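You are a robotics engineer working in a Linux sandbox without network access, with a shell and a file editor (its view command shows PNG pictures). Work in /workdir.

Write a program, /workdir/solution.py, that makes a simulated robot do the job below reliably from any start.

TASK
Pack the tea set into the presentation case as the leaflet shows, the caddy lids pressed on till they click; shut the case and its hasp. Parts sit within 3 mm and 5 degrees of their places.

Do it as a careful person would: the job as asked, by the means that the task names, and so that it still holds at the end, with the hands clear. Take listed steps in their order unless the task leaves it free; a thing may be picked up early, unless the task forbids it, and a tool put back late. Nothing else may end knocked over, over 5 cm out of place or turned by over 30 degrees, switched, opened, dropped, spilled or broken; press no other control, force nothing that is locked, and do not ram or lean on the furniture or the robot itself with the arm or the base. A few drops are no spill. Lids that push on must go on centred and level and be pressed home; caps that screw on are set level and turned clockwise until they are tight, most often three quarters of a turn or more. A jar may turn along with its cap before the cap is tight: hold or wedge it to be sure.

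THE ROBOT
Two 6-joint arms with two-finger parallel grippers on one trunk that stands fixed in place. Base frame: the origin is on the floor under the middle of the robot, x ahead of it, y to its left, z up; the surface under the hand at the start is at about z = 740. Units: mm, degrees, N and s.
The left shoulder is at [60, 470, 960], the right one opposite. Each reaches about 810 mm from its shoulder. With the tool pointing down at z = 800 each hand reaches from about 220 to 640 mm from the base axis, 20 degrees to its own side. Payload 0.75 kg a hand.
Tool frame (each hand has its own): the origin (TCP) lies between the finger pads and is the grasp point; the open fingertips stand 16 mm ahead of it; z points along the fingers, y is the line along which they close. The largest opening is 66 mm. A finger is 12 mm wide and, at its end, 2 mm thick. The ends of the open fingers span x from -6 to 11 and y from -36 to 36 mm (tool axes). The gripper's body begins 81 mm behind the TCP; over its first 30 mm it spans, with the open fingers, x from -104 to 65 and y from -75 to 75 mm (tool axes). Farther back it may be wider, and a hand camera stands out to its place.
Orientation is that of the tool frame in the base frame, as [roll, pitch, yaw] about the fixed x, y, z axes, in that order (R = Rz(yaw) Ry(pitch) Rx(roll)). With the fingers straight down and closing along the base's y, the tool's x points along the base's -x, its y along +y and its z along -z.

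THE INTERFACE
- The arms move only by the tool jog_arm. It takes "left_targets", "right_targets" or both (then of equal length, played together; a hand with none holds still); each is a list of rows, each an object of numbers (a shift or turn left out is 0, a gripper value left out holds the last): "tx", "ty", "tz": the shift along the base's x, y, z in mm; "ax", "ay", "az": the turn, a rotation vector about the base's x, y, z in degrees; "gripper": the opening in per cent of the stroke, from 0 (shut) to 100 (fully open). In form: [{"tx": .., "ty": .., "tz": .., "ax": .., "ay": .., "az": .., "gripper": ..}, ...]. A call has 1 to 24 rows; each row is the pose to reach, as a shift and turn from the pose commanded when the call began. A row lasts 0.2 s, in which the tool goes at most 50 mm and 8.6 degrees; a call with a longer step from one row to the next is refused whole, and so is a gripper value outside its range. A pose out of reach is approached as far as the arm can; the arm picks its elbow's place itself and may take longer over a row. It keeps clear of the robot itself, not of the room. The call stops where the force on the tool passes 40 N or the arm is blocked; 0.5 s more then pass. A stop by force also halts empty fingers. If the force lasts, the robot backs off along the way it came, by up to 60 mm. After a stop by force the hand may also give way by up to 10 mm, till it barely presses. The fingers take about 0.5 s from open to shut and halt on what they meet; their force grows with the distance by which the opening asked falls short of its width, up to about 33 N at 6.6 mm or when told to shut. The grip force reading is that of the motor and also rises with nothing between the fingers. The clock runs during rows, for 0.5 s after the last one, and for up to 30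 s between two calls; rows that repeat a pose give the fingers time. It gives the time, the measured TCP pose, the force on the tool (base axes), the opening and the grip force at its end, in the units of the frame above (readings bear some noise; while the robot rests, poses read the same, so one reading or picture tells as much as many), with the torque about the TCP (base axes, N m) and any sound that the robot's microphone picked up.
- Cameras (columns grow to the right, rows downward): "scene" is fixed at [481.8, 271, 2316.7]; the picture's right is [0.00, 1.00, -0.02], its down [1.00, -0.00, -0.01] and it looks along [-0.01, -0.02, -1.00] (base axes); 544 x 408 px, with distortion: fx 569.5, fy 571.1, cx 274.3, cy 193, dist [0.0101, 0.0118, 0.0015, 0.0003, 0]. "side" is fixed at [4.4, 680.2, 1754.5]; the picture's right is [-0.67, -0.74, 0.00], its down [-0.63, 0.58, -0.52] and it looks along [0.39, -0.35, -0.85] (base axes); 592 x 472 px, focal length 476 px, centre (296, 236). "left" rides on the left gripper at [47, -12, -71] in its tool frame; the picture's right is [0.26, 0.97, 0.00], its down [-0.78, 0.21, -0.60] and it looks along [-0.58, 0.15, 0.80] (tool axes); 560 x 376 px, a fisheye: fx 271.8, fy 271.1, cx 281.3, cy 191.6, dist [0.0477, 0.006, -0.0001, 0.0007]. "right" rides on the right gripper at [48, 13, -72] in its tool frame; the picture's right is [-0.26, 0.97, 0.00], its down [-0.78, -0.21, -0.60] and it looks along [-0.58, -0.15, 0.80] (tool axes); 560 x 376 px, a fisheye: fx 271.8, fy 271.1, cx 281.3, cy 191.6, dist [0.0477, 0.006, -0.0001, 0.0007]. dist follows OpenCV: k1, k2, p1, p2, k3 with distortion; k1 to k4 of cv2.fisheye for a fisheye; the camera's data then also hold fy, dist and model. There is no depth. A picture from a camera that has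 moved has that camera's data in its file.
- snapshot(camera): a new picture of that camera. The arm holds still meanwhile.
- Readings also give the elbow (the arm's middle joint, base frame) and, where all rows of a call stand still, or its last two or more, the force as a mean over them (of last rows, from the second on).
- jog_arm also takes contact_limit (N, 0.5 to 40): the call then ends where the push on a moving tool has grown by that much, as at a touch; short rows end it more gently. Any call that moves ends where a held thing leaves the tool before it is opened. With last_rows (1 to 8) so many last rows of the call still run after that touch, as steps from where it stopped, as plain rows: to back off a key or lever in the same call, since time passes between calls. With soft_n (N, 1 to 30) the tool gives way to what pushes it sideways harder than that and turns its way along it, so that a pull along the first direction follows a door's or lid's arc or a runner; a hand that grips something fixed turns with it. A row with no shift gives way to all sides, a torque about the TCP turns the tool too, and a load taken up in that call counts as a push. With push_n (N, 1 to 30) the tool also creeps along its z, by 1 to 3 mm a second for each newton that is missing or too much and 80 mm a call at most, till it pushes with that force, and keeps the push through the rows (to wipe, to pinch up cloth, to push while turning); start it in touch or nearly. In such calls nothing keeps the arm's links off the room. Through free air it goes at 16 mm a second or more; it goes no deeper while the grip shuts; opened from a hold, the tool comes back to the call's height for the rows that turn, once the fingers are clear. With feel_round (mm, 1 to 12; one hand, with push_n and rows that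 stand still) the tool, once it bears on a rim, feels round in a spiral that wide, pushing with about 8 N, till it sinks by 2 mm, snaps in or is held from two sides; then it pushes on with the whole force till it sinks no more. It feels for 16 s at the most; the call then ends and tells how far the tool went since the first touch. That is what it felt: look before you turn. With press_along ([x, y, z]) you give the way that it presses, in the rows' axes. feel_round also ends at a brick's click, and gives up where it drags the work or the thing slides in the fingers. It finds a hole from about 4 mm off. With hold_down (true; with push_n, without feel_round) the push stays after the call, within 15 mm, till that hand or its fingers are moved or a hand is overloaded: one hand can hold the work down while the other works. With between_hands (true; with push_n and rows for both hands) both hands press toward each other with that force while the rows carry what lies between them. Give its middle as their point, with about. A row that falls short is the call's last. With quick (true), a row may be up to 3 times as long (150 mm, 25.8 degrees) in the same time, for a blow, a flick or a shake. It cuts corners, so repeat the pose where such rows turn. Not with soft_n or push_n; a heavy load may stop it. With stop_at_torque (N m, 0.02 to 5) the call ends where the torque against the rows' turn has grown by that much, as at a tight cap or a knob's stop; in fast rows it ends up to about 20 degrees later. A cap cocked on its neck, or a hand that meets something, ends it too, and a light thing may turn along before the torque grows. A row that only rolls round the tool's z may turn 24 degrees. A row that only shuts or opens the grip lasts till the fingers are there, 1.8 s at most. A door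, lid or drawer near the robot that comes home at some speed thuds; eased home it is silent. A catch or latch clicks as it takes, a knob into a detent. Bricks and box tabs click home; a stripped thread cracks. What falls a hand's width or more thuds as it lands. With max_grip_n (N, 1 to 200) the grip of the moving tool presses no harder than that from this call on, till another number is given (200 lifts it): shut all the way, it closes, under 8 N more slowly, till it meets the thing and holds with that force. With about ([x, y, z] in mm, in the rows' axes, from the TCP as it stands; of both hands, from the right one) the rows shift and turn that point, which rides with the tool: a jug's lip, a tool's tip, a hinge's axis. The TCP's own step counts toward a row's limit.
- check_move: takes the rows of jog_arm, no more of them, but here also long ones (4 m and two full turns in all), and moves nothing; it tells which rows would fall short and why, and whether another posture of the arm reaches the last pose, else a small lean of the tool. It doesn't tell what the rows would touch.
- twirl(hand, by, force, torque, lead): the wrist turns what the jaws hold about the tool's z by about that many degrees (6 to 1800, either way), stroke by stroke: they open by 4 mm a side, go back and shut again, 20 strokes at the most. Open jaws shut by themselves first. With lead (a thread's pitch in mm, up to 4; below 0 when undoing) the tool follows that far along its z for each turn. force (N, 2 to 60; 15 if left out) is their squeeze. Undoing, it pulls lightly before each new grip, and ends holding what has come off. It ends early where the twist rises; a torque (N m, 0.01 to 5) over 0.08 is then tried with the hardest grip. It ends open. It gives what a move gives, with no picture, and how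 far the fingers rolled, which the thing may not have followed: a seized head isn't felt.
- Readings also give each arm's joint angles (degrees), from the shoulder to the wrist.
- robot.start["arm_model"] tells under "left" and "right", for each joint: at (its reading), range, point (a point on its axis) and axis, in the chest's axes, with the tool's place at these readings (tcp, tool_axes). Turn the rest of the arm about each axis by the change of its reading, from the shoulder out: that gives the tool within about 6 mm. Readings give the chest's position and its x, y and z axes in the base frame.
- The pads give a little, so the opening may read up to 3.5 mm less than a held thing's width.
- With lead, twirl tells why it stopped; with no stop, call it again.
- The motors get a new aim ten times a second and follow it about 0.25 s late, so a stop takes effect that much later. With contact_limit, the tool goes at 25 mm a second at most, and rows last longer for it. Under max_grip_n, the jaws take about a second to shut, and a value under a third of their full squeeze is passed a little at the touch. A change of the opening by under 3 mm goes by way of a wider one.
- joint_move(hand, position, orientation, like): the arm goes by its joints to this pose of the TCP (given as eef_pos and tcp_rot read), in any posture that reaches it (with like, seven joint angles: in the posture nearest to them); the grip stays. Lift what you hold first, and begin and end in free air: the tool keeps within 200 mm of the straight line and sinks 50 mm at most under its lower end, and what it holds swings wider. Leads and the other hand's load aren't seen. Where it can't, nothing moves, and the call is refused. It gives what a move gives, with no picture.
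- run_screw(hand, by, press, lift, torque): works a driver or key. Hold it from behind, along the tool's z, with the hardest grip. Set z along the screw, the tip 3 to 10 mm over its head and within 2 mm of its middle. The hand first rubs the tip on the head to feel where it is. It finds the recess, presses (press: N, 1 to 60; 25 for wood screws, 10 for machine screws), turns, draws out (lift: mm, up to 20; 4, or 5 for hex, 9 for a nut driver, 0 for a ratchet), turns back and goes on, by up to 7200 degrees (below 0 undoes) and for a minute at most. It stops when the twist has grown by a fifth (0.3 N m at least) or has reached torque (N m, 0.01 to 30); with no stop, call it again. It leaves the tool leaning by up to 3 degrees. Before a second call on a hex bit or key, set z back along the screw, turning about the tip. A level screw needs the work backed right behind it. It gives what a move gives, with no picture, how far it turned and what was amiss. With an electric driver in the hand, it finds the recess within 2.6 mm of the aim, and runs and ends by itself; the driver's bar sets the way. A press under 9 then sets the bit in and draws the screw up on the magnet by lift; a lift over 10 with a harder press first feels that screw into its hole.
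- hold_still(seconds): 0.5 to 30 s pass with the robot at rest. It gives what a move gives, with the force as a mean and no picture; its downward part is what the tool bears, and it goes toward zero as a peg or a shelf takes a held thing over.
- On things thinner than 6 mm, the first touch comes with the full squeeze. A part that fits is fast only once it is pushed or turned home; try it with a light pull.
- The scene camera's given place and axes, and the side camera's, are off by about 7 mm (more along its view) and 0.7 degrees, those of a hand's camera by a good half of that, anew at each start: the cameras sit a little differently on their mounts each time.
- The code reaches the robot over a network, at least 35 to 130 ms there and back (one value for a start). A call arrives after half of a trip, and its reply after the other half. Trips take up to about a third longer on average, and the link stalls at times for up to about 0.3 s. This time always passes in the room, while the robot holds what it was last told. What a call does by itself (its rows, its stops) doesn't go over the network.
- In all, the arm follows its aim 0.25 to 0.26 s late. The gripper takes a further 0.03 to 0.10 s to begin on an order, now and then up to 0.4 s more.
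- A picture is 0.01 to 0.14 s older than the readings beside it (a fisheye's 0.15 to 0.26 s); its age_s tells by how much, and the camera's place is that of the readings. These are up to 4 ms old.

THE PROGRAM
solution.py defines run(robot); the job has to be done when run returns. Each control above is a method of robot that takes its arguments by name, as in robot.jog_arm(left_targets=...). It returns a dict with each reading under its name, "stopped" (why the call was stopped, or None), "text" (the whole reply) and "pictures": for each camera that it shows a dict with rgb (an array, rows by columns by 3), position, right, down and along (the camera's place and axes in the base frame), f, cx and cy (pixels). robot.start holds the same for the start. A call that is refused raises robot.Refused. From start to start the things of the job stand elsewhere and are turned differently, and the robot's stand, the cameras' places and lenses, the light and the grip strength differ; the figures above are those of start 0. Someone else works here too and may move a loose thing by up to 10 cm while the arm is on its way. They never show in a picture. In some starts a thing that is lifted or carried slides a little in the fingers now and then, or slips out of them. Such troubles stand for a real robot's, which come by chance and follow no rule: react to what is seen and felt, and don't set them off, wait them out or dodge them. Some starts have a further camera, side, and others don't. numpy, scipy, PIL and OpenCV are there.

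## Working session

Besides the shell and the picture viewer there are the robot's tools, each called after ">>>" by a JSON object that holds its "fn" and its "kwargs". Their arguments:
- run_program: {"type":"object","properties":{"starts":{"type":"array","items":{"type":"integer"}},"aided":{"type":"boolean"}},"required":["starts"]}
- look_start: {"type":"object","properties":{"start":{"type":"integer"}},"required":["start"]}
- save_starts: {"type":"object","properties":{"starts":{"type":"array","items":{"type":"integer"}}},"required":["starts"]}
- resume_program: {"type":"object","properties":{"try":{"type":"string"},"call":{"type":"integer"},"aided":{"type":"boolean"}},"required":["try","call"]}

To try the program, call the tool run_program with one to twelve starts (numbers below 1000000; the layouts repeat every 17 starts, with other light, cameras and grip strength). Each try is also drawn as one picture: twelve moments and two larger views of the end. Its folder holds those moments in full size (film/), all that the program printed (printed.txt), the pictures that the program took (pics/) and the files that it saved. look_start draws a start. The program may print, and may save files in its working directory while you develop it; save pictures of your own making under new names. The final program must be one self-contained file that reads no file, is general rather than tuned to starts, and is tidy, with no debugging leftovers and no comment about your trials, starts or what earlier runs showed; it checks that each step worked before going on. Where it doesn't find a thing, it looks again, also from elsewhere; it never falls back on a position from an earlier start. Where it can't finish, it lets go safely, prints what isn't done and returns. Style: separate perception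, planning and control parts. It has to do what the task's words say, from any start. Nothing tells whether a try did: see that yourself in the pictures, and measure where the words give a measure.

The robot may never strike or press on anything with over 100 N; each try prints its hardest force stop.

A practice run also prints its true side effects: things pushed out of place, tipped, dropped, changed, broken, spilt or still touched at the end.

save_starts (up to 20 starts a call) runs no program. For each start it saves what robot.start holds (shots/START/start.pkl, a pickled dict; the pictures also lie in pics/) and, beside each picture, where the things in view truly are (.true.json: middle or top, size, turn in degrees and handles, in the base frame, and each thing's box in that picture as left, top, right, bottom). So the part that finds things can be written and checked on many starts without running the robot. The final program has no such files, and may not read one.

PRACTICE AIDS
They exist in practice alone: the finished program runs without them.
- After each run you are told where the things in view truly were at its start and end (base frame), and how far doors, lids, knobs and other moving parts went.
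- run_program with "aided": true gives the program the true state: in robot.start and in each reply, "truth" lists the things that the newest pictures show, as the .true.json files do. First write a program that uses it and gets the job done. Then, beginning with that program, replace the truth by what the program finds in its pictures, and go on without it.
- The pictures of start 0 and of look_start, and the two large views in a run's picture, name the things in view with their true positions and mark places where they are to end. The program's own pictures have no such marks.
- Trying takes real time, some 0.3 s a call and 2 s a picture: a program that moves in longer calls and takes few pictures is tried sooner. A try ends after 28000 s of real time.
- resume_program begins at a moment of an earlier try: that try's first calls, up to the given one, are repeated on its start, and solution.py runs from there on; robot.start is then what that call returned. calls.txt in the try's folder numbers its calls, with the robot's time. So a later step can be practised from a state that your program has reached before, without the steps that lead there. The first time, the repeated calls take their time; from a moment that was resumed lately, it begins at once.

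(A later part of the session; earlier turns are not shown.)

```bash
cd /workdir && ls && wc -l src/*.py && cat build && cat py && cat ed.py
```

```text
__pycache__
build
dev.py
ed.py
exp
fpall
mont.py
pics
py
runs
shots
sol.py
solution.py
src
start0
v
   168 src/a_base.py
    89 src/b_arm.py
    65 src/c_colour.py
   202 src/d_edges.py
   149 src/e_shapes.py
   207 src/e_turned.py
   106 src/f_layout.py
   159 src/g_calibration.py
    69 src/h_eyes.py
   194 src/i_world.py
   116 src/j_eyes.py
   229 src/j_find.py
    69 src/j_track.py
   120 src/k_plan.py
   222 src/l_grasp.py
    96 src/l_haul.py
    37 src/l_places.py
   157 src/m_control.py
   140 src/n_rig.py
   194 src/o_handle.py
    65 src/p_job.py
  2853 total
#!/bin/bash
cd /workdir; cat src/*.py "$@" > solution.py; python3 -m py_compile solution.py && wc -l solution.py
#!/bin/bash
OMP_NUM_THREADS=1 OPENBLAS_NUM_THREADS=1 PYTHONPATH=/workdir:/workdir/exp:$PYTHONPATH exec python3 "$@"
def sub(f,a,b):
    f='/workdir/'+f; s=open(f).read(); assert s.count(a)==1,(f,a,s.count(a)); open(f,'w').write(s.replace(a,b))
def cut(f,a,b,new=''):
    "replace from marker a up to (not including) marker b (None: end of file)"
    f='/workdir/'+f; s=open(f).read(); assert s.count(a)==1,(f,a,s.count(a)); i=s.index(a); j=len(s) if b is None else s.index(b,i+1); open(f,'w').write(s[:i]+new+s[j:])
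def add(f,t): open('/workdir/'+f,'a').write(t)
```

```bash
cd /workdir && cat src/a_base.py src/b_arm.py src/f_layout.py
```

```text
import math
import time

import cv2
import numpy as np
from scipy.optimize import linear_sum_assignment
from scipy.spatial.transform import Rotation

cv2.setNumThreads(1)

# ======================================================================
# Geometry: poses are 4x4 matrices in mm; angles are degrees
# ======================================================================

UP = np.array([0.0, 0.0, 1.0])


def vec(*values):
    return np.array(values, float)


def unit(v):
    return v / (np.linalg.norm(v, axis=-1, keepdims=True) + 1e-12)


def norm(v):
    return float(np.linalg.norm(v))


def wrap(angle):
    return (angle + 180.0) % 360.0 - 180.0


def heading(v):
    return math.degrees(math.atan2(v[1], v[0]))


def bearing(angle):
    return vec(math.cos(math.radians(angle)), math.sin(math.radians(angle)), 0.0)


def angle_between(a, b):
    return math.degrees(math.atan2(norm(np.cross(a, b)), float(np.dot(a, b))))


def turn(rotvec):
    """Rotation matrix of a rotation vector in degrees."""
    return cv2.Rodrigues(np.radians(np.asarray(rotvec, float)))[0]


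def turn_of(R):
    return Rotation.from_matrix(R).as_rotvec(degrees=True)


def turn_z(angle):
    return turn([0.0, 0.0, angle])


def turn_onto(a, b):
    """The least rotation that takes direction a to direction b."""
    axis = np.cross(a, b)
    if norm(axis) < 1e-9:
        return np.eye(3) if np.dot(a, b) > 0 else turn(180 * unit(np.cross(a, a[[1, 2, 0]] + [0.1, 0, 0])))
    return turn(unit(axis) * angle_between(a, b))


def pose(p=(0.0, 0.0, 0.0), R=None):
    T = np.eye(4)
    T[:3, 3] = p
    if R is not None:
        T[:3, :3] = R
    return T


def inverse(T):
    return pose(-T[:3, :3].T @ T[:3, 3], T[:3, :3].T)


def apply(T, points):
    return np.asarray(points, float) @ T[:3, :3].T + T[:3, 3]


def shifted(T, shift):
    return pose(T[:3, 3] + shift, T[:3, :3])


def turned_about(T, point, R):
    return pose(point + R @ (T[:3, 3] - point), R @ T[:3, :3])


def difference(goal, T):
    """Shift and rotation vector, in the base's axes, that take T to goal."""
    return np.r_[goal[:3, 3] - T[:3, 3], turn_of(goal[:3, :3] @ T[:3, :3].T)]


def moved(T, step):
    return pose(T[:3, 3] + step[:3], turn(step[3:]) @ T[:3, :3])


def tool_axes(azimuth, lean=0.0, roll=0.0):
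    """Tool pointing down, its fingers leaning toward the azimuth, then rolled about its own z."""
    return turn_z(azimuth) @ turn([0.0, -lean, 0.0]) @ np.diag([-1.0, 1.0, -1.0]) @ turn_z(roll)


# ======================================================================
# Cameras
# ======================================================================

class Lens:
    """Maps between pixels and directions in a camera's own axes."""

    def __init__(self, picture):
        self.f = vec(picture['f'], picture.get('fy', picture['f']))
        self.c = vec(picture['cx'], picture['cy']) - 0.5
        self.fisheye = picture.get('model') == 'fisheye'
        self.k = np.r_[picture.get('dist', np.zeros(5)), np.zeros(5)][:5]
        self.height, self.width = picture['rgb'].shape[:2]

    def _bend(self, theta):
        t = theta * theta
        k = self.k
        return 1 + t * (k[0] + t * (k[1] + t * (k[2] + t * k[3])))

    def _distort(self, x, y):
        k1, k2, p1, p2, k3 = self.k
        r = np.minimum(x * x + y * y, 4.0)
        g = 1 + r * (k1 + r * (k2 + r * k3))
        return (x * g + 2 * p1 * x * y + p2 * (r + 2 * x * x),
                y * g + p1 * (r + 2 * y * y) + 2 * p2 * x * y)

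    def project(self, P):
        x, y, z = P[..., 0], P[..., 1], P[..., 2]
        if self.fisheye:
            r = np.hypot(x, y) + 1e-9
            theta = np.arctan2(r, z)
            s = theta * self._bend(theta) / r
            u, v = x * s, y * s
        else:
            z = np.maximum(z, 1.0)
            u, v = self._distort(x / z, y / z)
        return np.stack([u, v], -1) * self.f + self.c

    def rays(self, pixels):
        q = (np.asarray(pixels, float) - self.c) / self.f
        u, v = q[..., 0], q[..., 1]
        if self.fisheye:
            r = np.hypot(u, v) + 1e-9
            theta = r
            for _ in range(12):
                theta = r / self._bend(theta)
            s = np.sin(theta) / r
            return np.stack([u * s, v * s, np.cos(theta)], -1)
        x, y = u, v
        for _ in range(8):
            a, b = self._distort(x, y)
            x, y = x + u - a, y + v - b
        return unit(np.stack([x, y, np.ones_like(x)], -1))


def camera_pose(picture):
    axes = np.array([picture['right'], picture['down'], picture['along']], float).T
    return pose(picture['position'], Rotation.from_matrix(axes).as_matrix())


def read_pose(reading, side):
    R = Rotation.from_euler('xyz', reading[side + '_tcp_rot'], degrees=True).as_matrix()
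    return pose(reading[side + '_eef_pos'], R)

# ======================================================================
# The arm's geometry
# ======================================================================

SIDES = ('left', 'right')
REAL_JOINTS = [0, 1, 3, 4, 5, 6]


def spin(axis, angles):
    """Rotation matrices about the y (1) or z (2) axis for an array of angles."""
    c, s = np.cos(np.radians(angles)), np.sin(np.radians(angles))
    R = np.zeros(np.shape(angles) + (3, 3))
    i, j = (axis + 1) % 3, (axis + 2) % 3
    R[..., axis, axis] = 1.0
    R[..., i, i], R[..., i, j], R[..., j, i], R[..., j, j] = c, -s, s, c
    return R


class Linkage:
    """Kinematics of one arm. Its angles are waist, shoulder, elbow, forearm roll, wrist pitch and tool roll."""

    def __init__(self, start, side):
        model = start['arm_model'][side]
        point, at = np.array(model['point'], float), np.array(model['at'], float)
        self.side = side
        self.shoulder = point[1] + np.round(np.array(start['chest position'], float) / 5) * 5
        upper = point[3] - point[1]
        self.upper = norm(upper)
        self.bend = angle_between(upper, UP) * np.sign(upper[0]) - at[1]
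        self.fore = norm(point[5] - point[3])
        self.hand = norm(np.array(model['tcp']) - point[5])
        mirror = np.sign(model['axis'][0][2])
        self.signs = vec(mirror, 1, 1, mirror, 1, mirror)
        self.limits = np.sort(np.array(model['range'], float)[REAL_JOINTS] * self.signs[:, None], 1)

    def angles(self, reading):
        return np.array(reading[self.side + '_joint angles'], float)[REAL_JOINTS] * self.signs

    def frames(self, a):
        """Elbow, wrist, the forearm's axes and the tool's pose."""
        waist = spin(2, a[..., 0])
        elbow = self.shoulder + (waist @ spin(1, a[..., 1] + self.bend))[..., 2] * self.upper
        fore = waist @ spin(1, a[..., 1] + a[..., 2]) @ spin(2, a[..., 3])
        wrist = elbow + fore[..., 2] * self.fore
        T = np.zeros(a.shape[:-1] + (4, 4))
        T[..., :3, :3] = fore @ spin(1, a[..., 4]) @ spin(2, a[..., 5])
        T[..., :3, 3] = wrist + T[..., :3, 2] * self.hand
        T[..., 3, 3] = 1.0
        return elbow, wrist, fore, T

    def tool(self, a):
        return self.frames(a)[3]

    def loads(self, a):
        """How gravity loads each joint, in units of what it bears with its link level."""
        elbow, _, fore, T = self.frames(a)
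        across = spin(2, a[..., 0])[..., 1]
        hand = np.cross(T[..., :3, 2], -UP)
        forearm = np.cross(fore[..., 2], -UP) + 0.4 * hand
        upper = np.cross(unit(elbow - self.shoulder), -UP) + 0.7 * forearm
        moments = [0 * hand, upper * across, forearm * across, hand * fore[..., 2], hand * fore[..., 1], 0 * hand]
        return np.stack(moments, -1).sum(-2)

    def solve(self, T):
        """Angles for the poses, and how many millimetres of reach or degrees of travel each leaves to spare."""
        d = T[..., :3, 3] - T[..., :3, 2] * self.hand - self.shoulder
        out, span = np.hypot(d[..., 0], d[..., 1]), np.linalg.norm(d, axis=-1)
        u, f = self.upper, self.fore
        lift = np.degrees(np.arccos(np.clip((u * u + span ** 2 - f * f) / (2 * u * span), -1, 1)))
        fold = np.degrees(np.arccos(np.clip((span ** 2 - u * u - f * f) / (2 * u * f), -1, 1)))
        waist = np.degrees(np.arctan2(d[..., 1], d[..., 0]))
        shoulder = np.degrees(np.arctan2(out, d[..., 2])) - lift - self.bend
        elbow = fold + self.bend
        W = np.swapaxes(spin(2, waist) @ spin(1, shoulder + elbow), -1, -2) @ T[..., :3, :3]
        a = np.stack([waist, shoulder, elbow,
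                      np.degrees(np.arctan2(W[..., 1, 2], W[..., 0, 2])),
                      np.degrees(np.arccos(np.clip(W[..., 2, 2], -1, 1))),
                      np.degrees(np.arctan2(W[..., 2, 1], -W[..., 2, 0]))], -1)
        travel = np.minimum(a - self.limits[:, 0], self.limits[:, 1] - a)
        spare = np.minimum.reduce([u + f - span, 1.5 * travel.min(-1), a[..., 4] - 6.0,
                                   110.0 - np.abs(a[..., 3])])
        return a, spare

    def azimuth(self, point):
        return heading(point - self.shoulder)

    def distance(self, point):
        return norm((point - self.shoulder)[:2])


# ======================================================================
# Perception: the table, the boards and the case in the overhead picture
# ======================================================================

class Chart:
    """A grid on a level plane over the table."""
    low, cell, shape = vec(120.0, -1000.0), 4.0, (230, 500)

    def __init__(self, view, height):
        self.view, self.height = view, height
        self.points = self.point(np.moveaxis(np.indices(self.shape), 0, -1))
        self.labels = sample(view.labels, view.project(self.points), GREY, cv2.INTER_NEAREST)

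    def point(self, index):
        xy = self.low + self.cell * np.asarray(index)
        return np.concatenate([xy, np.full(xy.shape[:-1] + (1,), self.height)], -1)

    def stencil(self, centre, size, shapes):
        """Paints convex shapes, given as (points, label), as they would show in a square of the chart."""
        canvas = np.full((2 * size + 1,) * 2, TABLE, np.uint8)
        eye = self.view.eye
        for points, label in shapes:
            flat = eye + (points - eye) * ((self.height - eye[2]) / (points[:, 2] - eye[2]))[:, None]
            cells = np.round((flat - centre)[:, 1::-1] / self.cell + size).astype(np.int32)
            cv2.fillConvexPoly(canvas, cv2.convexHull(cells), int(label))
        return canvas

    def search(self, near, reach, yaws, size, shapes, worth):
        """The pose near a point at which the shapes agree best; worth[painted label] scores each seen label."""
        reach = int(reach / self.cell)
        index = np.round((near[:2] - self.low) / self.cell).astype(int)
        centre = self.point(index)
        margin = size + reach
        seen = np.pad(self.labels, margin, constant_values=GREY)[
            index[0]:index[0] + 2 * margin + 1, index[1]:index[1] + 2 * margin + 1]
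        gain = {label: np.float32([scores.get(k, 0.0) for k in range(CLOTH + 1)])[seen]
                for label, scores in worth.items()}
        best = (-np.inf, None)
        for yaw in yaws:
            T = pose([centre[0], centre[1], TABLE_Z], turn_z(yaw))
            painted = self.stencil(centre, size, shapes(T))
            total = sum(cv2.matchTemplate(gain[label], np.float32(painted == label), cv2.TM_CCORR) for label in gain)
            shift = np.array(np.unravel_index(total.argmax(), total.shape)) - reach
            if total.max() > best[0]:
                best = (total.max(), shifted(T, np.r_[shift * self.cell, 0.0]))
        return best[1], best[0] * self.cell ** 2

    def densest(self, mask, width):
        density = cv2.GaussianBlur(np.float32(mask), (0, 0), width / self.cell)
        return self.point(np.unravel_index(density.argmax(), self.shape))


def spot_case(view, lid_angle):
    """The open case's rough pose in an overhead view, or None."""
    chart = Chart(view, TABLE_Z + INSERT_TOP)

    def shapes(T):
        lid = T @ lid_pose(lid_angle)
        painted = [(apply(T, box_points(*CASE_BOX)), NAVY),
                   (apply(T, box_points(vec(*-CASE_INNER, INSERT_TOP), vec(*CASE_INNER, INSERT_TOP))), LINING),
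                   (apply(lid, box_points(*LID_BOX)), NAVY)]
        if apply(inverse(lid), view.eye)[2] < CASE_TOP:
            painted.append((apply(lid, box_points(vec(*-CASE_INNER, CASE_TOP), vec(*CASE_INNER, CASE_TOP))), BAMBOO))
        return painted

    outside = {TABLE: -1.0, BOARD: -0.5}
    worth = {NAVY: {NAVY: 1.0, LINING: -1.0, **outside}, LINING: {LINING: 1.0, NAVY: -1.0, **outside},
             BAMBOO: {LINING: 0.5, NAVY: 0.5, **outside}}
    near = chart.densest(cv2.erode(np.uint8(among(chart.labels, (LINING, NAVY))), np.ones((5, 5))), 90.0)
    T, score = chart.search(near, 160.0, np.arange(0, 360, 8), 85, shapes, worth)
    T, score = chart.search(T[:3, 3], 24.0, heading(T[:3, 0]) + np.arange(-7, 8), 85, shapes, worth)
    return T if score > 25000 else None


def spot_boards(view):
    """Rough poses of the wooden boards in an overhead view, the left one first."""
    chart = Chart(view, TABLE_Z + BOARD_THICK)
    corners = box_points(vec(*-BOARD_HALF, BOARD_THICK), vec(*BOARD_HALF, BOARD_THICK))
    wood = cv2.erode(np.uint8(chart.labels == BOARD), np.ones((5, 5)))
    boards = []
    for _ in range(2):
        near, yaws = chart.densest(wood, 80.0), np.arange(-40, 41, 4)
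        for reach in (100.0, 16.0):
            T, score = chart.search(near, reach, yaws, 60, lambda T: [(apply(T, corners), BOARD)],
                                    {BOARD: {BOARD: 1.0, TABLE: -2.0}})
            near, yaws = T[:3, 3], heading(T[:3, 0]) + np.arange(-3, 3.1, 0.5)
        wood[np.all(np.abs(apply(inverse(T), chart.points)[..., :2]) < BOARD_HALF + 60, -1)] = 0
        if score > 15000:
            boards.append(T)
    return sorted(boards, key=lambda T: -T[1, 3])


def spot_leaflet(view):
    """The corners of the largest bright, grey patch on the table in an overhead view, or None."""
    chart = Chart(view, TABLE_Z)
    brightness = sample(view.image @ np.float32(BRIGHTER), view.project(chart.points))
    table = np.median(brightness[chart.labels == TABLE])
    paper = np.uint8((chart.labels == GREY) & (brightness > 1.35 * table) & (chart.points[..., 0] > 550))
    paper = cv2.morphologyEx(cv2.morphologyEx(paper, cv2.MORPH_CLOSE, np.ones((3, 3))), cv2.MORPH_OPEN, np.ones((3, 3)))
    contours = cv2.findContours(paper, cv2.RETR_EXTERNAL, cv2.CHAIN_APPROX_SIMPLE)[0]
    hulls = [cv2.convexHull(contour) for contour in contours]
    hulls = [hull for hull in hulls if cv2.contourArea(hull) * chart.cell ** 2 > 25000]
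    if not hulls:
        return None
    return chart.point(cv2.approxPolyDP(max(hulls, key=cv2.contourArea), 2.0, True)[:, 0, ::-1])
```

```bash
cd /workdir && cat src/m_control.py src/n_rig.py
```

```text
# ======================================================================
# Control: moving a soft arm accurately
# ======================================================================

ROW_KEYS = ('tx', 'ty', 'tz', 'ax', 'ay', 'az')
CREEP = (10.0, 4.0)


class Drive:
    """A Kalman filter on how an arm trails its command: by gravity, by a dead band against its motion, and by a drift.

    The commanded pose itself is never read, so a shift of it and a turn about its own axes are estimated too.
    """
    OFFSET, SAG, BAND, DRIFT = (slice(i, i + 6) for i in range(0, 24, 6))
    NOISE, WANDER = vec(0.12, 0.1, 0.12, 0.14, 0.15, 0.2), vec(0.05, 0.14, 0.12, 0.1, 0.1, 0.08)

    def __init__(self, linkage, angles):
        self.linkage = linkage
        self.x = np.r_[np.zeros(6), 0, -0.8, -0.55, -0.4, -0.2, 0, 0.11, 0.68, 0.43, 0.09, 0.12, 0.18, np.zeros(6)]
        self.P = np.diag(np.r_[np.zeros(6), 0, 0.12, 0.15, 0.6, 0.5, 0, 0.03, 0.08, 0.06, 0.04, 0.04, 0.05, self.WANDER] ** 2)
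        self.command = None
        self.restart(angles)

    def restart(self, angles):
        """Guesses the command afresh from where the arm rests."""
        self.command = self.linkage.tool(angles + self.lag(angles, 0.0))
        self.P[self.OFFSET], self.P[:, self.OFFSET] = 0.0, 0.0
        self.P[self.OFFSET, self.OFFSET] = np.diag(vec(3.0, 3.0, 4.0, 0.8, 0.8, 0.4) ** 2)

    def terms(self, angles, lead):
        """The factors of the sags, the dead bands and the drifts in the joints' lags; lead is from -1 to 1."""
        loads = self.linkage.loads(angles)
        return loads, lead * (1 + vec(0, 0.8, 0.3, 0, 0, 0) * (np.abs(loads) - 1)), np.ones_like(loads)

    def lag(self, angles, lead):
        return sum(term * self.x[block] for term, block in zip(self.terms(angles, lead), (self.SAG, self.BAND, self.DRIFT)))

    def wander(self, travel):
        keep = 0.97 * math.exp(-travel / 40.0)
        self.x[self.DRIFT] *= keep
        self.P[self.DRIFT] *= keep
        self.P[:, self.DRIFT] *= keep
        self.P[self.DRIFT, self.DRIFT] += np.diag(self.WANDER ** 2 * (1 - keep ** 2))

    def _offset(self, step):
        return pose(self.command[:3, 3] + step[:3], self.command[:3, :3] @ turn(step[3:]))

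    def learn(self, angles, lead, slid):
        """Takes in where the joints that slid came to rest."""
        aims = self.linkage.solve(np.array([self._offset(step) for step in np.vstack([np.zeros(6), 0.01 * np.eye(6)])]))[0]
        H = np.hstack([(aims[0] - aims[1:]).T / 0.01] + [np.diag(term) for term in self.terms(angles, lead)])[slid]
        surprise = (aims[0] - angles - self.lag(angles, lead))[slid]
        S = H @ self.P @ H.T + np.diag(self.NOISE[slid] ** 2)
        S *= max(1.0, surprise @ np.linalg.solve(S, surprise) / 20.0)
        gain = self.P @ H.T @ np.linalg.inv(S)
        self.x += gain @ surprise
        self.P -= gain @ H @ self.P
        self.command = self._offset(self.x[self.OFFSET])
        self.x[self.OFFSET] = 0.0


class Arm:
    """Takes a tool to true poses."""

    def __init__(self, robot, side, calibration):
        self.robot, self.side, self.calibration = robot, side, calibration
        self.linkage = calibration.linkages[side]
        self.load, self.hold = None, None
        self.take(robot.start)
        self.drive = Drive(self.linkage, self.angles)

    def take(self, reading):
        self.angles = self.linkage.solve(read_pose(reading, self.side))[0]
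        self.gap = reading[self.side + '_finger_gap']
        self.force = np.array(reading[self.side + '_force'], float)
        self.calibration.travel(self.side, self.angles)
        self.carry(self.load, self.hold)

    def carry(self, part, hold):
        """From now on the part, if any, rides with the tool, at the pose hold in its frame."""
        self.load, self.hold = part, hold
        if part:
            part.T = self.pose @ hold

    def balls(self, gap=0.0):
        """The hand, with the fingers at least so wide, and its load, as balls in the tool's frame."""
        balls = hand_balls(max(self.gap, gap))
        if self.load:
            points = apply(self.hold, np.vstack(self.load.shape.hulls))
            balls = np.vstack([balls, np.c_[points, np.zeros(len(points))]])
        return balls

    @property
    def pose(self):
        return self.calibration.tool(self.side, self.angles)

    def send(self, commands, **options):
        """Plays commanded poses; gap sets the fingers' opening (mm) from the first row on."""
        gap = options.pop('gap', None)
        extra = {} if gap is None else {'gripper': float(np.clip(100.0 * gap / FULL_GAP, 0.0, 100.0))}
        commands = [T for a, b in zip([self.drive.command] + commands, commands) for T in between(a, b, 48.0, 8.3)]
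        for first in range(0, len(commands), 24):
            chunk, begin = commands[first:first + 24], self.angles
            rows = [dict(zip(ROW_KEYS, difference(T, self.drive.command).tolist()), **extra) for T in chunk]
            reply = self.robot.jog_arm(**{self.side + '_targets': rows}, **options)
            self.take(reply)
            self.drive.command = chunk[-1]
            self.drive.wander(norm(self.angles - begin))
            if reply['stopped'] or 'push_n' in options:
                self.drive.restart(self.angles)
                break
        if self.load and gap is None and self.gap < self.load.shape.width - 7.0:
            raise Lost(self.load, 'has slipped out of the fingers')
        return reply

    def follow(self, path, pace=(36.0, 7.0), free=True, rest=1, **options):
        """Moves through true poses. Only a free move, which touches nothing, tells how the joints trail."""
        path = [T for a, b in zip([self.pose] + list(path), path) for T in between(a, b, *pace)]
        goals = self.calibration.angles_for(self.side, np.array(path))[0]
        begin, leads = self.angles, [np.zeros(6)]
        for step in np.diff(np.vstack([begin, goals]), axis=0):
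            leads.append(np.clip(leads[-1] + 14.0 * step, -1.0, 1.0))
        aims = np.clip(goals + self.drive.lag(goals, np.array(leads[1:])), *(self.linkage.limits + [0.2, -0.2]).T)
        commands = list(self.linkage.tool(aims))
        reply = self.send(commands + commands[-1:] * rest, **options)
        slid = (np.abs(leads[-1]) > 0.95) & (np.abs(self.angles - begin) > 0.06)
        if free and not reply['stopped'] and slid.any():
            self.drive.learn(self.angles, leads[-1], slid)
        return reply

    def miss(self, T, point=(0.0, 0.0, 0.0)):
        """How far a point of the tool is from where it is with the tool at T."""
        return apply(self.pose, point) - apply(T, point)

    def settle(self, T, tolerance, point=(0.0, 0.0, 0.0), tries=4):
        """Corrects the pose till the point is within the tolerance, or twice that in height."""
        for _ in range(tries):
            if norm(self.miss(T, point) * vec(1, 1, 0.5)) < tolerance:
                break
            self.follow([T], rest=2)
        return norm(self.miss(T, point) * vec(1, 1, 0.5))

    def reach_in(self, goal, clear):
        """Comes along the tool's axis to a pose, slowly over the last stretch; tells whether it got there."""
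        near = backed_off(goal, clear)
        self.follow([near], rest=2)
        self.settle(near, 1.5)
        self.follow([goal], CREEP, rest=2)
        say('   reached', self.miss(goal))  #DEV
        return norm(self.miss(goal)) < 7.0 and self.settle(goal, 1.6, tries=2) < 3.5

    def back_off(self, distance=HOVER):
        self.follow([backed_off(self.pose, min(20.0, distance)), backed_off(self.pose, distance)], (20.0, 6.0), rest=2)

    def set_gap(self, gap, **options):
        return self.send([self.drive.command], gap=gap, **options)


class Rig:
    """Both arms, with their cameras, in the world."""

    def __init__(self, robot):
        self.robot = robot
        self.calibration = Calibration(robot.start, {side: Linkage(robot.start, side) for side in SIDES})
        self.world = World(self.calibration)
        self.eyes = Eyes(robot, self.world)
        self.arms = [Arm(robot, side, self.calibration) for side in SIDES]

    def other(self, arm):
        return self.arms[arm is self.arms[0]]

    def parking_pose(self, arm):
        y = self.world.middle[1]
        point = vec(330.0, max(y + 380.0, 430.0) if arm.side == 'left' else max(y - 480.0, -470.0), 960.0)
        return pose(point, tool_axes(arm.linkage.azimuth(point)))

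    def parked_hand(self, arm):
        return block(*HAND_BOUNDS, self.parking_pose(arm))

    def solids_for(self, arm, but=()):
        """All that the arm has to keep clear of, the other hand as it is parked included."""
        return self.world.solids(but) + [self.parked_hand(self.other(arm))]

    def is_parked(self, arm):
        return norm(arm.miss(self.parking_pose(arm))) < 30.0

    def park(self, arm):
        if not self.is_parked(arm):
            idle = block(*HAND_BOUNDS, self.other(arm).pose)
            self._go(arm, self.parking_pose(arm), self.world.solids([arm.load]) + [idle], None if arm.load else FULL_GAP)

    def travel(self, arm, goal, gap=None):
        """Takes the hand and its load to a pose, after the other one has made way."""
        self.park(self.other(arm))
        self._go(arm, goal, self.solids_for(arm, [arm.load]), gap)

    def _go(self, arm, goal, solids, gap):
        for margin in (20.0, 12.0, 5.0):
            route = plan_route(arm.linkage, arm.pose, goal, arm.balls(gap or 0.0), solids, margin)
            if route is not None:
                stopped = arm.follow(route, rest=2, gap=gap)['stopped']
                if stopped or arm.settle(goal, 12.0, tries=1) > 15.0:
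                    raise Trouble('the %s arm was held up on its way' % arm.side)
                return
        raise Trouble('the %s arm finds no free way' % arm.side)

    def get_bearings(self):
        """Moves the hands aside and finds the case and the boards; gives the view from above."""
        if not self.world.board_names and not self.world.survey_from_above(self.eyes.overhead(self.robot.start['pictures']['scene'])):
            raise Trouble('the case or a board is not in sight')
        for arm in self.arms:
            self.park(arm)
        return self.eyes.find_landmarks()

    def take_stock(self):
        """Looks for the parts whose places are not known, and takes closer looks at whatever is in doubt."""
        world = self.world
        world.unknown = []
        views = self.survey(self.busy_points(self.get_bearings()))
        visited = []
        for rounds_left in (3, 2, 1, 0):
            found, doubtful = find_parts(world, views, world.middle[:2] + (-230, -600), world.middle[:2] + (330, 580))
            fresh = [spot for spot in doubtful if all(norm(spot - other) > 25.0 for other in visited)]
            unsure = [part for part in found if rounds_left and any(norm((part.middle - spot)[:2]) < 35.0 for spot in fresh)]
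            world.parts += [part for part in found if part not in unsure]
            say('  stock', [(p.shape.name, round(p.merit, 2), p.middle.round(), round(p.tilt)) for p in found if p.merit < 0.7 or len(found) < 4], 'unsure', len(unsure), 'spots', len(fresh), 'missing', [s.name for s in world.missing()])  #DEV
            world.unknown = [spot for spot in doubtful if world.missing()
                             and all(norm((part.middle - spot)[:2]) > 35.0 for part in world.parts)]
            if not world.missing() or not fresh or not rounds_left:
                return
            for spot in fresh[:len(world.missing()) + 1]:
                visited.append(spot)
                views += self.close_looks(spot)

    def close_looks(self, spot):
        """Up to two close views of a spot, from different sides."""
        options = []
        for arm in self.arms:
            poses = close_viewpoints(arm.linkage, spot + 10.0 * UP)
            eyes = (poses @ self.calibration.mount(arm.side))[:, :3, 3]
            good = arm_room(arm.linkage, poses, hand_balls(FULL_GAP), self.solids_for(arm)) > 14.0
            good &= ~self.world.behind_case(eyes, spot[None], 10.0)[:, 0]
            options += [(arm, T, unit(eye - spot)) for T, eye in zip(poses[good], eyes[good])]
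        views = []
        while options and len(views) < 2:
            arm, T, sight = max(options, key=lambda option: option[2][2] - 0.1 * self.is_parked(option[0]))
            options = [option for option in options if angle_between(option[2], sight) > 28.0]
            self.travel(arm, T, FULL_GAP)
            views.append(self.eyes.look(arm))
        return views

    def survey(self, points, most=16):
        """Takes views till each point has been shown well twice; gives the views."""
        options = []
        for arm in self.arms:
            poses = viewpoints(arm.linkage)
            poses = poses[arm_room(arm.linkage, poses, hand_balls(FULL_GAP), self.solids_for(arm)) > 25.0]
            cameras = poses @ self.calibration.mount(arm.side)
            qualities = [sight_quality(self.world, self.eyes.blank[arm.side], cameras[i:i + 100], points)
                         for i in range(0, len(poses), 100)]
            options += [(arm, T, quality) for T, quality in zip(poses, np.concatenate(qualities))]
        qualities = np.array([option[2] for option in options])
        places = np.array([option[1][:3, 3] for option in options])
        chosen, need, enough = [], np.full(len(points), 2.0), max(0.03 * len(points), 1.5)
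        while len(chosen) < most:
            gains = np.minimum(qualities, need) @ np.minimum(need, 1.5)
            if gains.max() < enough:
                break
            best = gains.argmax()
            chosen.append(options[best][:2])
            need = np.maximum(need - qualities[best], 0.0)
            nearby = np.linalg.norm(places - places[best], axis=1) < 90.0
            qualities[nearby] *= np.where(qualities[best] > 0.2, 0.2, 1.0)
        views = []
        for arm in sorted(self.arms, key=self.is_parked):
            poses = [T for owner, T in chosen if owner is arm]
            while poses:
                nearest = np.argmin([norm((arm.linkage.solve(T)[0] - arm.angles) * vec(2, 2, 2, 1, 1, 0.5)) for T in poses])
                self.travel(arm, poses.pop(nearest), FULL_GAP)
                views.append(self.eyes.look(arm))
        for view in views:
            self.eyes.relocate(view)
        return views

    def busy_points(self, view):
        """Points of the work area in which an overhead view shows neither bare ground nor a known part."""
        chart, world = Chart(view, TABLE_Z + 15.0), self.world
        known = np.zeros_like(view.hidden)
        for hull in world.covers():
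            paint_hull(known, view, hull)
        busy = ~among(chart.labels, (TABLE, BOARD)) & (sample(grown(known, 2), view.project(chart.points)) == 0)
        busy = cv2.dilate(cv2.morphologyEx(np.uint8(busy), cv2.MORPH_OPEN, np.ones((3, 3))), np.ones((5, 5)))
        points = chart.points[::5, ::5][busy[::5, ::5] > 0]
        points = points[world.in_work_area(points) & ~world.over_case(points, 15.0)]
        in_case = apply(world.case, [(x, y, INSERT_TOP) for x in range(-140, 141, 35) for y in range(-80, 81, 40)])
        return np.vstack([points, in_case]) if world.parts else points
```

```bash
cd /workdir && cat src/o_handle.py src/p_job.py src/l_haul.py
```

```text
# ======================================================================
# Control: taking parts and setting them down
# ======================================================================

GRIP_FORCE = 20.0
SEEN = 0.45


class Handler:
    """Carries parts, one leg at a time."""

    def __init__(self, rig):
        self.rig, self.world, self.eyes = rig, rig.world, rig.eyes

    def carry(self, part, leg):
        if self.take(part, leg):
            self.put(leg.arm, leg.target)

    def take(self, part, leg):
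        """Picks the part up, unless a close look shows that the grasp has to be planned anew."""
        arm, shape = leg.arm, part.shape
        self.rig.travel(arm, backed_off(part.T @ leg.grasp, HOVER), opening(shape, OPEN_PLAY))
        view = self.eyes.look(arm)
        seen = see_again(self.world, view, part)
        dev_view('hover', view, seen, part)  #DEV
        if seen.merit < SEEN:
            raise Lost(part, 'is not where it was')
        if shape.round:
            seen.T = pose(seen.T[:3, 3], turn_onto(part.T[:3, 2], seen.T[:3, 2]) @ part.T[:3, :3])
        change, part.T = difference(seen.T, part.T), seen.T
        if norm(change[:3]) > 7.0 or norm(change[3:]) > 9.0:
            return False
        ahead = apply(inverse(leg.grasp), shape.body)
        if not arm.reach_in(part.T @ leg.grasp, min(21.0 - ahead[np.abs(ahead[:, 0]) < 16.0, 2].min(), HOVER)):
            raise Lost(part, 'cannot be reached as it was seen')
        arm.set_gap(0.0, max_grip_n=GRIP_FORCE)
        say('   grip', arm.miss(part.T @ leg.grasp), 'gap', arm.gap, 'width', shape.width)  #DEV
        if not shape.width - 6.0 < arm.gap < shape.width + 3.0:
            raise Lost(part, 'is not between the fingers')
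        hold = inverse(arm.pose) @ part.T
        hold[1, 3] -= apply(hold, UP * shape.grip[0])[1]
        sunk = max(float(self.world.ground(part.middle)) - part.T[2, 3], 0.0) if part.tilt < 35 else 0.0
        arm.carry(part, hold)
        arm.follow([shifted(arm.pose, UP * (24.0 + sunk))], CREEP, free=False)
        return True

    def put(self, arm, target):
        """Sets the arm's load down at the target; tells the world where it has come to rest."""
        part = arm.load
        for attempt in range(4):
            seat = self.line_up(arm, target, attempt)
            if self.lower(arm, seat, target):
                break
            self.world.calibration.loosen('case', (2.0, 2.0, 0.7))
            arm.follow([shifted(seat, UP * (target.entry + 10.0))], CREEP, free=False)
        else:
            raise Trouble('the %s does not go into its place' % part.shape.name)
        if part.shape in (RED_LID, GREEN_LID) and target.place:
            self.press_home(arm)
        self.let_go(arm, target, seat @ arm.hold)

    def aim(self, arm, target):
        """The tool's pose with the load on the target, as a function that follows what further looks reveal."""
        part, world = arm.load, self.world
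        target = world.target_at(target.place) if target.place else target
        risks, poses = LegPlanner(self.rig, part).place_risks(arm, target, inverse(arm.hold)[None])
        say('   put risk %.2f' % risks.min())  #DEV
        if not np.isfinite(risks.min()):
            raise Trouble('the %s cannot be set down as it is held' % part.shape.name)
        rest = poses[risks.argmin(), 0] @ arm.hold
        in_case = inverse(world.case) @ rest
        return lambda: (world.case @ in_case if target.place else rest) @ inverse(arm.hold)

    def line_up(self, arm, target, attempt):
        """Brings the load just over the target; gives the tool's pose with the load seated."""
        part, seat = arm.load, self.aim(arm, target)
        if not attempt:
            self.rig.travel(arm, shifted(seat(), UP * (target.entry + 20.0)))
        for looks in range(5):
            before, hold = seat(), arm.hold
            view = self.eyes.look(arm)
            dev_view('held', view, part, Part(part.shape, arm.pose @ hold))  #DEV
            if target.place and 'case' in view.astray:
                raise Trouble('the case is not where it was')
            change = difference(seat(), before)
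            if norm(change[3:]) > 7.0:
                seat = self.aim(arm, target)
                self.rig.travel(arm, shifted(seat(), UP * (target.entry + 20.0)))
            elif not target.place or (looks or attempt) and norm(change[:3]) < 2.5:
                break
            else:
                arm.follow([shifted(seat(), UP * (target.entry + 8.0))], CREEP, rest=2)
        above, foot = shifted(seat(), UP * (target.entry + 3.0)), arm.hold[:3, 3]
        if attempt > 1:
            above = shifted(above, 1.2 * bearing(137.0 * attempt))
        arm.follow([above], CREEP, rest=2)
        arm.settle(above, 0.7 if target.place else 2.5, foot, 5)
        say('   above', arm.miss(above, foot))  #DEV
        return shifted(above, -UP * (target.entry + 3.0))

    def lower(self, arm, seat, target):
        """Lowers the load to its seat; tells whether it has passed the rim."""
        foot = arm.hold[:3, 3]
        if target.place:
            arm.follow([shifted(seat, UP * max(target.entry - 6.5, -1.0))], (4.0, 4.0), free=False, rest=2)
            say('   lowered', arm.miss(seat, foot), 'entry', target.entry)  #DEV
            if arm.miss(seat, foot)[2] > target.entry - 2.8:
                return False
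        for depth in (1.0, 3.0):
            if arm.miss(seat, foot)[2] > 0.5 * depth:
                arm.follow([shifted(seat, -UP * depth)], CREEP, free=False, rest=2)
                say('   seated', arm.miss(seat, foot))  #DEV
        return True

    def press_home(self, arm):
        before = arm.pose  #DEV
        for force in (12.0, 20.0, 28.0):
            reply = arm.send([arm.drive.command] * 12, push_n=force, press_along=[0.0, 0.0, -1.0], soft_n=2.0)
            say('   pressed', force, arm.miss(before), reply['text'][-900:])  #DEV
            if 'click' in reply['text']:
                break
        self.world.calibration.loosen('case', (3.0, 3.0, 1.0))

    def let_go(self, arm, target, T):
        """Opens the fingers, backs off, and sees how the part has come to rest; T is where it should be."""
        part, place, world = arm.load, target.place, self.world
        arm.set_gap(opening(part.shape, RELEASE_PLAY))
        arm.carry(None, None)
        part.T, part.place = T if place else world.dropped(part.shape, T), place
        arm.back_off()
        if place:
            world.calibration.loosen('case', (0.7, 0.7, 0.25))
        view = self.eyes.look(arm)
        seen = see_packed(world, view, part, place) if place else see_again(world, view, part)
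        dev_view('left', view, seen, part)  #DEV
        if seen.merit < SEEN:
            part.place = None
            raise Lost(part, 'is not seen where it was set down')
        part.T = seen.T
        if place:
            world.judge(part)


class Hauler:
    """Slides the case round to face the robot."""

    def __init__(self, rig):
        self.rig, self.world, self.handler = rig, rig.world, Handler(rig)

    def step(self):
        """Moves a part out of the case's way, or else pulls the case along it."""
        way, blockers = plan_case_way(self.world)
        say(' way', [(*T[:2, 3].round().tolist(), round(heading(T[:3, 0]))) for T in way[::4]], [p.shape.name for p in blockers])  #DEV

        def keep_out(points, radius):
            return np.min([case_clearance(way, points + UP * height).min(0) for height in (10.0, 55.0)], 0) < radius + 26.0

        for part in blockers:
            try:
                leg = LegPlanner(self.rig, part).fetch(keep_out)
            except Trouble:
                rooms = case_clearance(way, np.vstack(part.hulls())).min(-1)
                way = way[:np.argmax(np.r_[rooms, -np.inf] < min(10.0, rooms[0] - 2.0))]
            else:
                return self.handler.carry(part, leg)
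        self.pull(plan_haul(self.rig, way))

    def pull(self, haul):
        arm, world = haul.arm, self.world
        say(' haul', arm.side, haul.width, haul.grasp[:2, 3], 'lean %.0f' % lean_of(haul.grasp), len(haul.way), '%.2f' % haul.merit)  #DEV
        self.rig.travel(arm, backed_off(world.case @ haul.grasp, HOVER), haul.width + OPEN_PLAY)
        if 'case' in self.eyes.look(arm).astray or not arm.reach_in(world.case @ haul.grasp, 20.0):
            raise Trouble('the case is not where it was')
        arm.set_gap(0.0, max_grip_n=200.0)
        say('   grip', arm.miss(world.case @ haul.grasp), 'gap', arm.gap)  #DEV
        if abs(arm.gap - haul.width) > 6.0:
            raise Trouble('the case is not between the fingers')
        grasp, case = inverse(world.case) @ arm.pose, world.case
        goal = haul.way[-1] @ grasp
        arm.follow(haul.way @ grasp, (12.0, 3.0), free=False, rest=2)
        say('   pulled', difference(arm.pose, goal), arm.gap)  #DEV
        lag = np.clip(difference(goal, arm.pose) * vec(1, 1, 0, 0, 0, 1), -12.0, 12.0)
        arm.follow([moved(goal, 1.6 * lag)], (6.0, 2.0), free=False, rest=2)
        say('   pulled', difference(arm.pose, goal), arm.gap)  #DEV
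        arm.follow([arm.pose], free=False)
        world.calibration.set_landmark('case', arm.pose @ inverse(grasp))
        world.follow_case(case)
        case = world.case  #DEV
        arm.set_gap(haul.width + OPEN_PLAY)
        arm.back_off()
        self.rig.get_bearings()
        say('   case', world.case[:2, 3], heading(world.case[:3, 0]), 'slip', difference(world.case, case))  #DEV


# ======================================================================
# The job
# ======================================================================

class Job:
    """Does the steps in their order, and recovers from what goes wrong in them."""

    def __init__(self, robot):
        self.rig = Rig(robot)
        self.world, self.handler = self.rig.world, Handler(self.rig)

    def work(self):
        world = self.world
        self.insist('finding the parts', lambda: world.parts, self.rig.take_stock)
        self.insist('turning the case toward the robot', lambda: is_handy(world) or any(part.place for part in world.parts),
                    Hauler(self.rig).step, 16)
        for place in PLACES:
            self.insist('packing the ' + place.name, lambda: world.packed(place), lambda: self.fill(place), 12)

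    def insist(self, what, is_done, step, tries=4):
        for _ in range(tries):
            if is_done():
                return
            checkpoint(self, what)  #DEV
            try:
                step()
            except Trouble as trouble:
                print('%s: %s' % (what, trouble))
                say('!! trouble:', trouble)  #DEV
                self.recover(trouble)
        if not is_done():
            raise Trouble(what)

    def recover(self, trouble):
        """Frees the hands, and looks again at whatever may have moved."""
        rig = self.rig
        for arm in rig.arms:
            if isinstance(trouble, Lost) and arm.load is trouble.part:
                arm.carry(None, None)
            if not rig.is_parked(arm):
                if not arm.load:
                    arm.set_gap(min(arm.gap + 8.0, FULL_GAP))
                if arm.pose[2, 3] < TABLE_Z + 130.0:
                    arm.follow([shifted(arm.pose, 40.0 * UP) if arm.load else backed_off(arm.pose, 50.0)], CREEP, free=False)
        if isinstance(trouble, Lost):
            self.world.parts.remove(trouble.part)
            rig.take_stock()
            return
        rig.get_bearings()
        for arm in rig.arms:
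            if arm.load:
                self.handler.put(arm, LegPlanner(rig, arm.load).way_down(arm))

    def fill(self, place):
        """Carries a part one leg toward the place."""
        target = self.world.target_at(place)
        parts = [part for part in self.world.parts if part.shape is place.shape and not part.place]
        if not parts:
            return self.rig.take_stock()
        part = min(parts, key=lambda part: norm(part.middle - target.T[:3, 3]))
        leg = LegPlanner(self.rig, part).plan(target)
        say(' leg', place.name, leg.arm.side, 'risk %.2f' % leg.risk, 'lean %.0f' % lean_of(part.T @ leg.grasp), 'tilt %.0f' % part.tilt, 'final' if leg.target.place else leg.target.T[:3, 3])  #DEV
        self.handler.carry(part, leg)

# ======================================================================
# Planning: sliding the case round till it faces the robot, where the hands reach all of it
# ======================================================================

FACING_YAW, HANDY_X = -90.0, (462.0, 478.0, 494.0)
PINCH_DEPTH = 5.5


def is_handy(world):
    x, y = world.case[:2, 3]
    return (abs(wrap(heading(world.case[:3, 0]) - FACING_YAW)) < 7.0 and HANDY_X[0] - 20.0 < x < HANDY_X[-1] + 10.0
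            and abs(y - world.middle[1]) < 45.0)


def case_clearance(ways, points):
    """The distances of the points from the open case, for each of an array of its poses."""
    own = (points - ways[..., None, :3, 3]) @ ways[..., :3, :3]
    return np.minimum(box_distance(own, *CASE_BOX), box_distance(apply(inverse(lid_pose(LID_OPEN)), own), *LID_BOX))


def plan_case_way(world):
    """Poses by which the case slides to a free spot, turns there and slides on; and the parts that are in the way."""
    now = np.r_[world.case[:2, 3], heading(world.case[:3, 0])]
    yaw, y = now[2] + wrap(FACING_YAW - now[2]), world.middle[1]
    pivots = [now[:2]] + [(x, y + side) for x in range(446, 600, 16) for side in range(-60, 61, 10)]
    stations = np.array([[now, [*pivot, now[2]], [*pivot, yaw], [x, y, yaw]] for pivot in pivots for x in HANDY_X])
    ways = table_poses(np.concatenate([np.linspace(stations[:, i], stations[:, i + 1], count, axis=1)
                                       for i, count in enumerate((6, 15, 6))], 1))
    costs = (np.linalg.norm(np.diff(stations[..., :2], axis=1), axis=-1).sum(1) / 120.0
             + np.maximum(stations[:, 1, 0] - 520.0, 0.0) / 30.0 + np.abs(stations[:, 3, 0] - 470.0) / 25.0)

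    def shortfall(rooms, margin):
        return np.maximum(np.minimum(margin, rooms[0, 0] - 2.0) - rooms.min(1), 0.0)

    for T in world.boards:
        edges = apply(T, board_outline(UP).point) * vec(1, 1, 0) + UP * (TABLE_Z + CASE_TOP / 2)
        costs += (shortfall(case_clearance(ways, edges[np.abs(edges[:, 1] - y) < 290.0]).min(-1), 6.0) / 7.0) ** 2
    if world.leaflet is not None:
        corners = np.vstack([box_points(*CASE_BOX, 3), apply(lid_pose(LID_OPEN), box_points(*LID_BOX, 3))])
        corners = corners @ np.swapaxes(ways[..., :3, :3], -1, -2) + ways[..., None, :3, 3]
        costs += shortfall(leaning_board(world.leaflet).distance(corners).min(-1), 10.0) / 2.0
    blocked = {}
    for part in world.parts:
        if not part.place and abs(part.middle[1] - y) < 360.0:
            points = np.vstack(part.hulls())
            blocked[part] = shortfall(case_clearance(ways, points[::len(points) // 24 | 1]).min(-1), 14.0) > 0.0
            costs += 1.5 * blocked[part]
    best = costs.argmin()
    corners = table_poses(stations[best])
    way = [corners[0]] + [T for a, b in zip(corners, corners[1:]) if norm(difference(a, b)) > 1.0
                          for T in between(a, b, 16.0, 6.0)]
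    return np.array(way), [part for part in blocked if blocked[part][best]]


def case_pinches():
    """The widths and the tool's poses at which the fingers hold the case between a saucer's well and an outer wall."""
    tip = pose(-vec(PAD_X, 0.0, 16.0))
    for outward, numbers in ((-90, (1, 2, 3, 4)), (180, (1,)), (0, (4,))):
        out, grasps = bearing(outward), []
        for number in numbers:
            x, y, radius, _ = WELLS['saucer %d' % number]
            inner = vec(x, y, INSERT_TOP - PINCH_DEPTH) + radius * out
            width = np.abs(out[:2]) @ CASE_HALF - inner @ out
            grasps += [pose(inner + out * width / 2, tool_axes(outward + side, lean)) @ tip
                       for side in (90, -90) for lean in range(-40, 41, 10)]
        yield width, np.array(grasps)


class Haul:
    """One pull at the case: the arm, its grasp and the poses through which the case goes."""

    def __init__(self, merit, arm, width, grasp, way):
        self.merit, self.arm, self.width, self.grasp, self.way = merit, arm, width, grasp, way


def plan_haul(rig, way):
    """The pull that safely takes the case farthest along the way."""
    world, hauls = rig.world, []
    fixed = world.furniture() + world.part_solids()
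    for arm in rig.arms:
        for width, grasps in case_pinches():
            worst, rolls = np.zeros(len(grasps)), arm.linkage.solve(way[0] @ grasps)[0][:, 5]
            for step, T in enumerate(way):
                base, lid = world.case_solids(T)
                others = fixed + [lid, rig.parked_hand(rig.other(arm))]
                worst = np.maximum(worst, pose_risks(arm.linkage, T @ grasps, width + OPEN_PLAY, [base], others, 10.0))
                rolls, before = arm.linkage.solve(T @ grasps)[0][:, 5], rolls
                worst[np.abs(rolls - before) > 60.0] = np.inf
                if not np.isfinite(worst.min()):
                    break
                merit = step / (len(way) - 1) + 0.3 * (step == len(way) - 1) - 0.05 * worst.min() - 0.35 * (width < 40.0)
                hauls += [Haul(merit, arm, width, grasps[worst.argmin()], way[1:step + 1])] * (step > 0)
    if not hauls:
        raise Trouble('no way is found to take hold of the case')
    return max(hauls, key=lambda haul: haul.merit)
```

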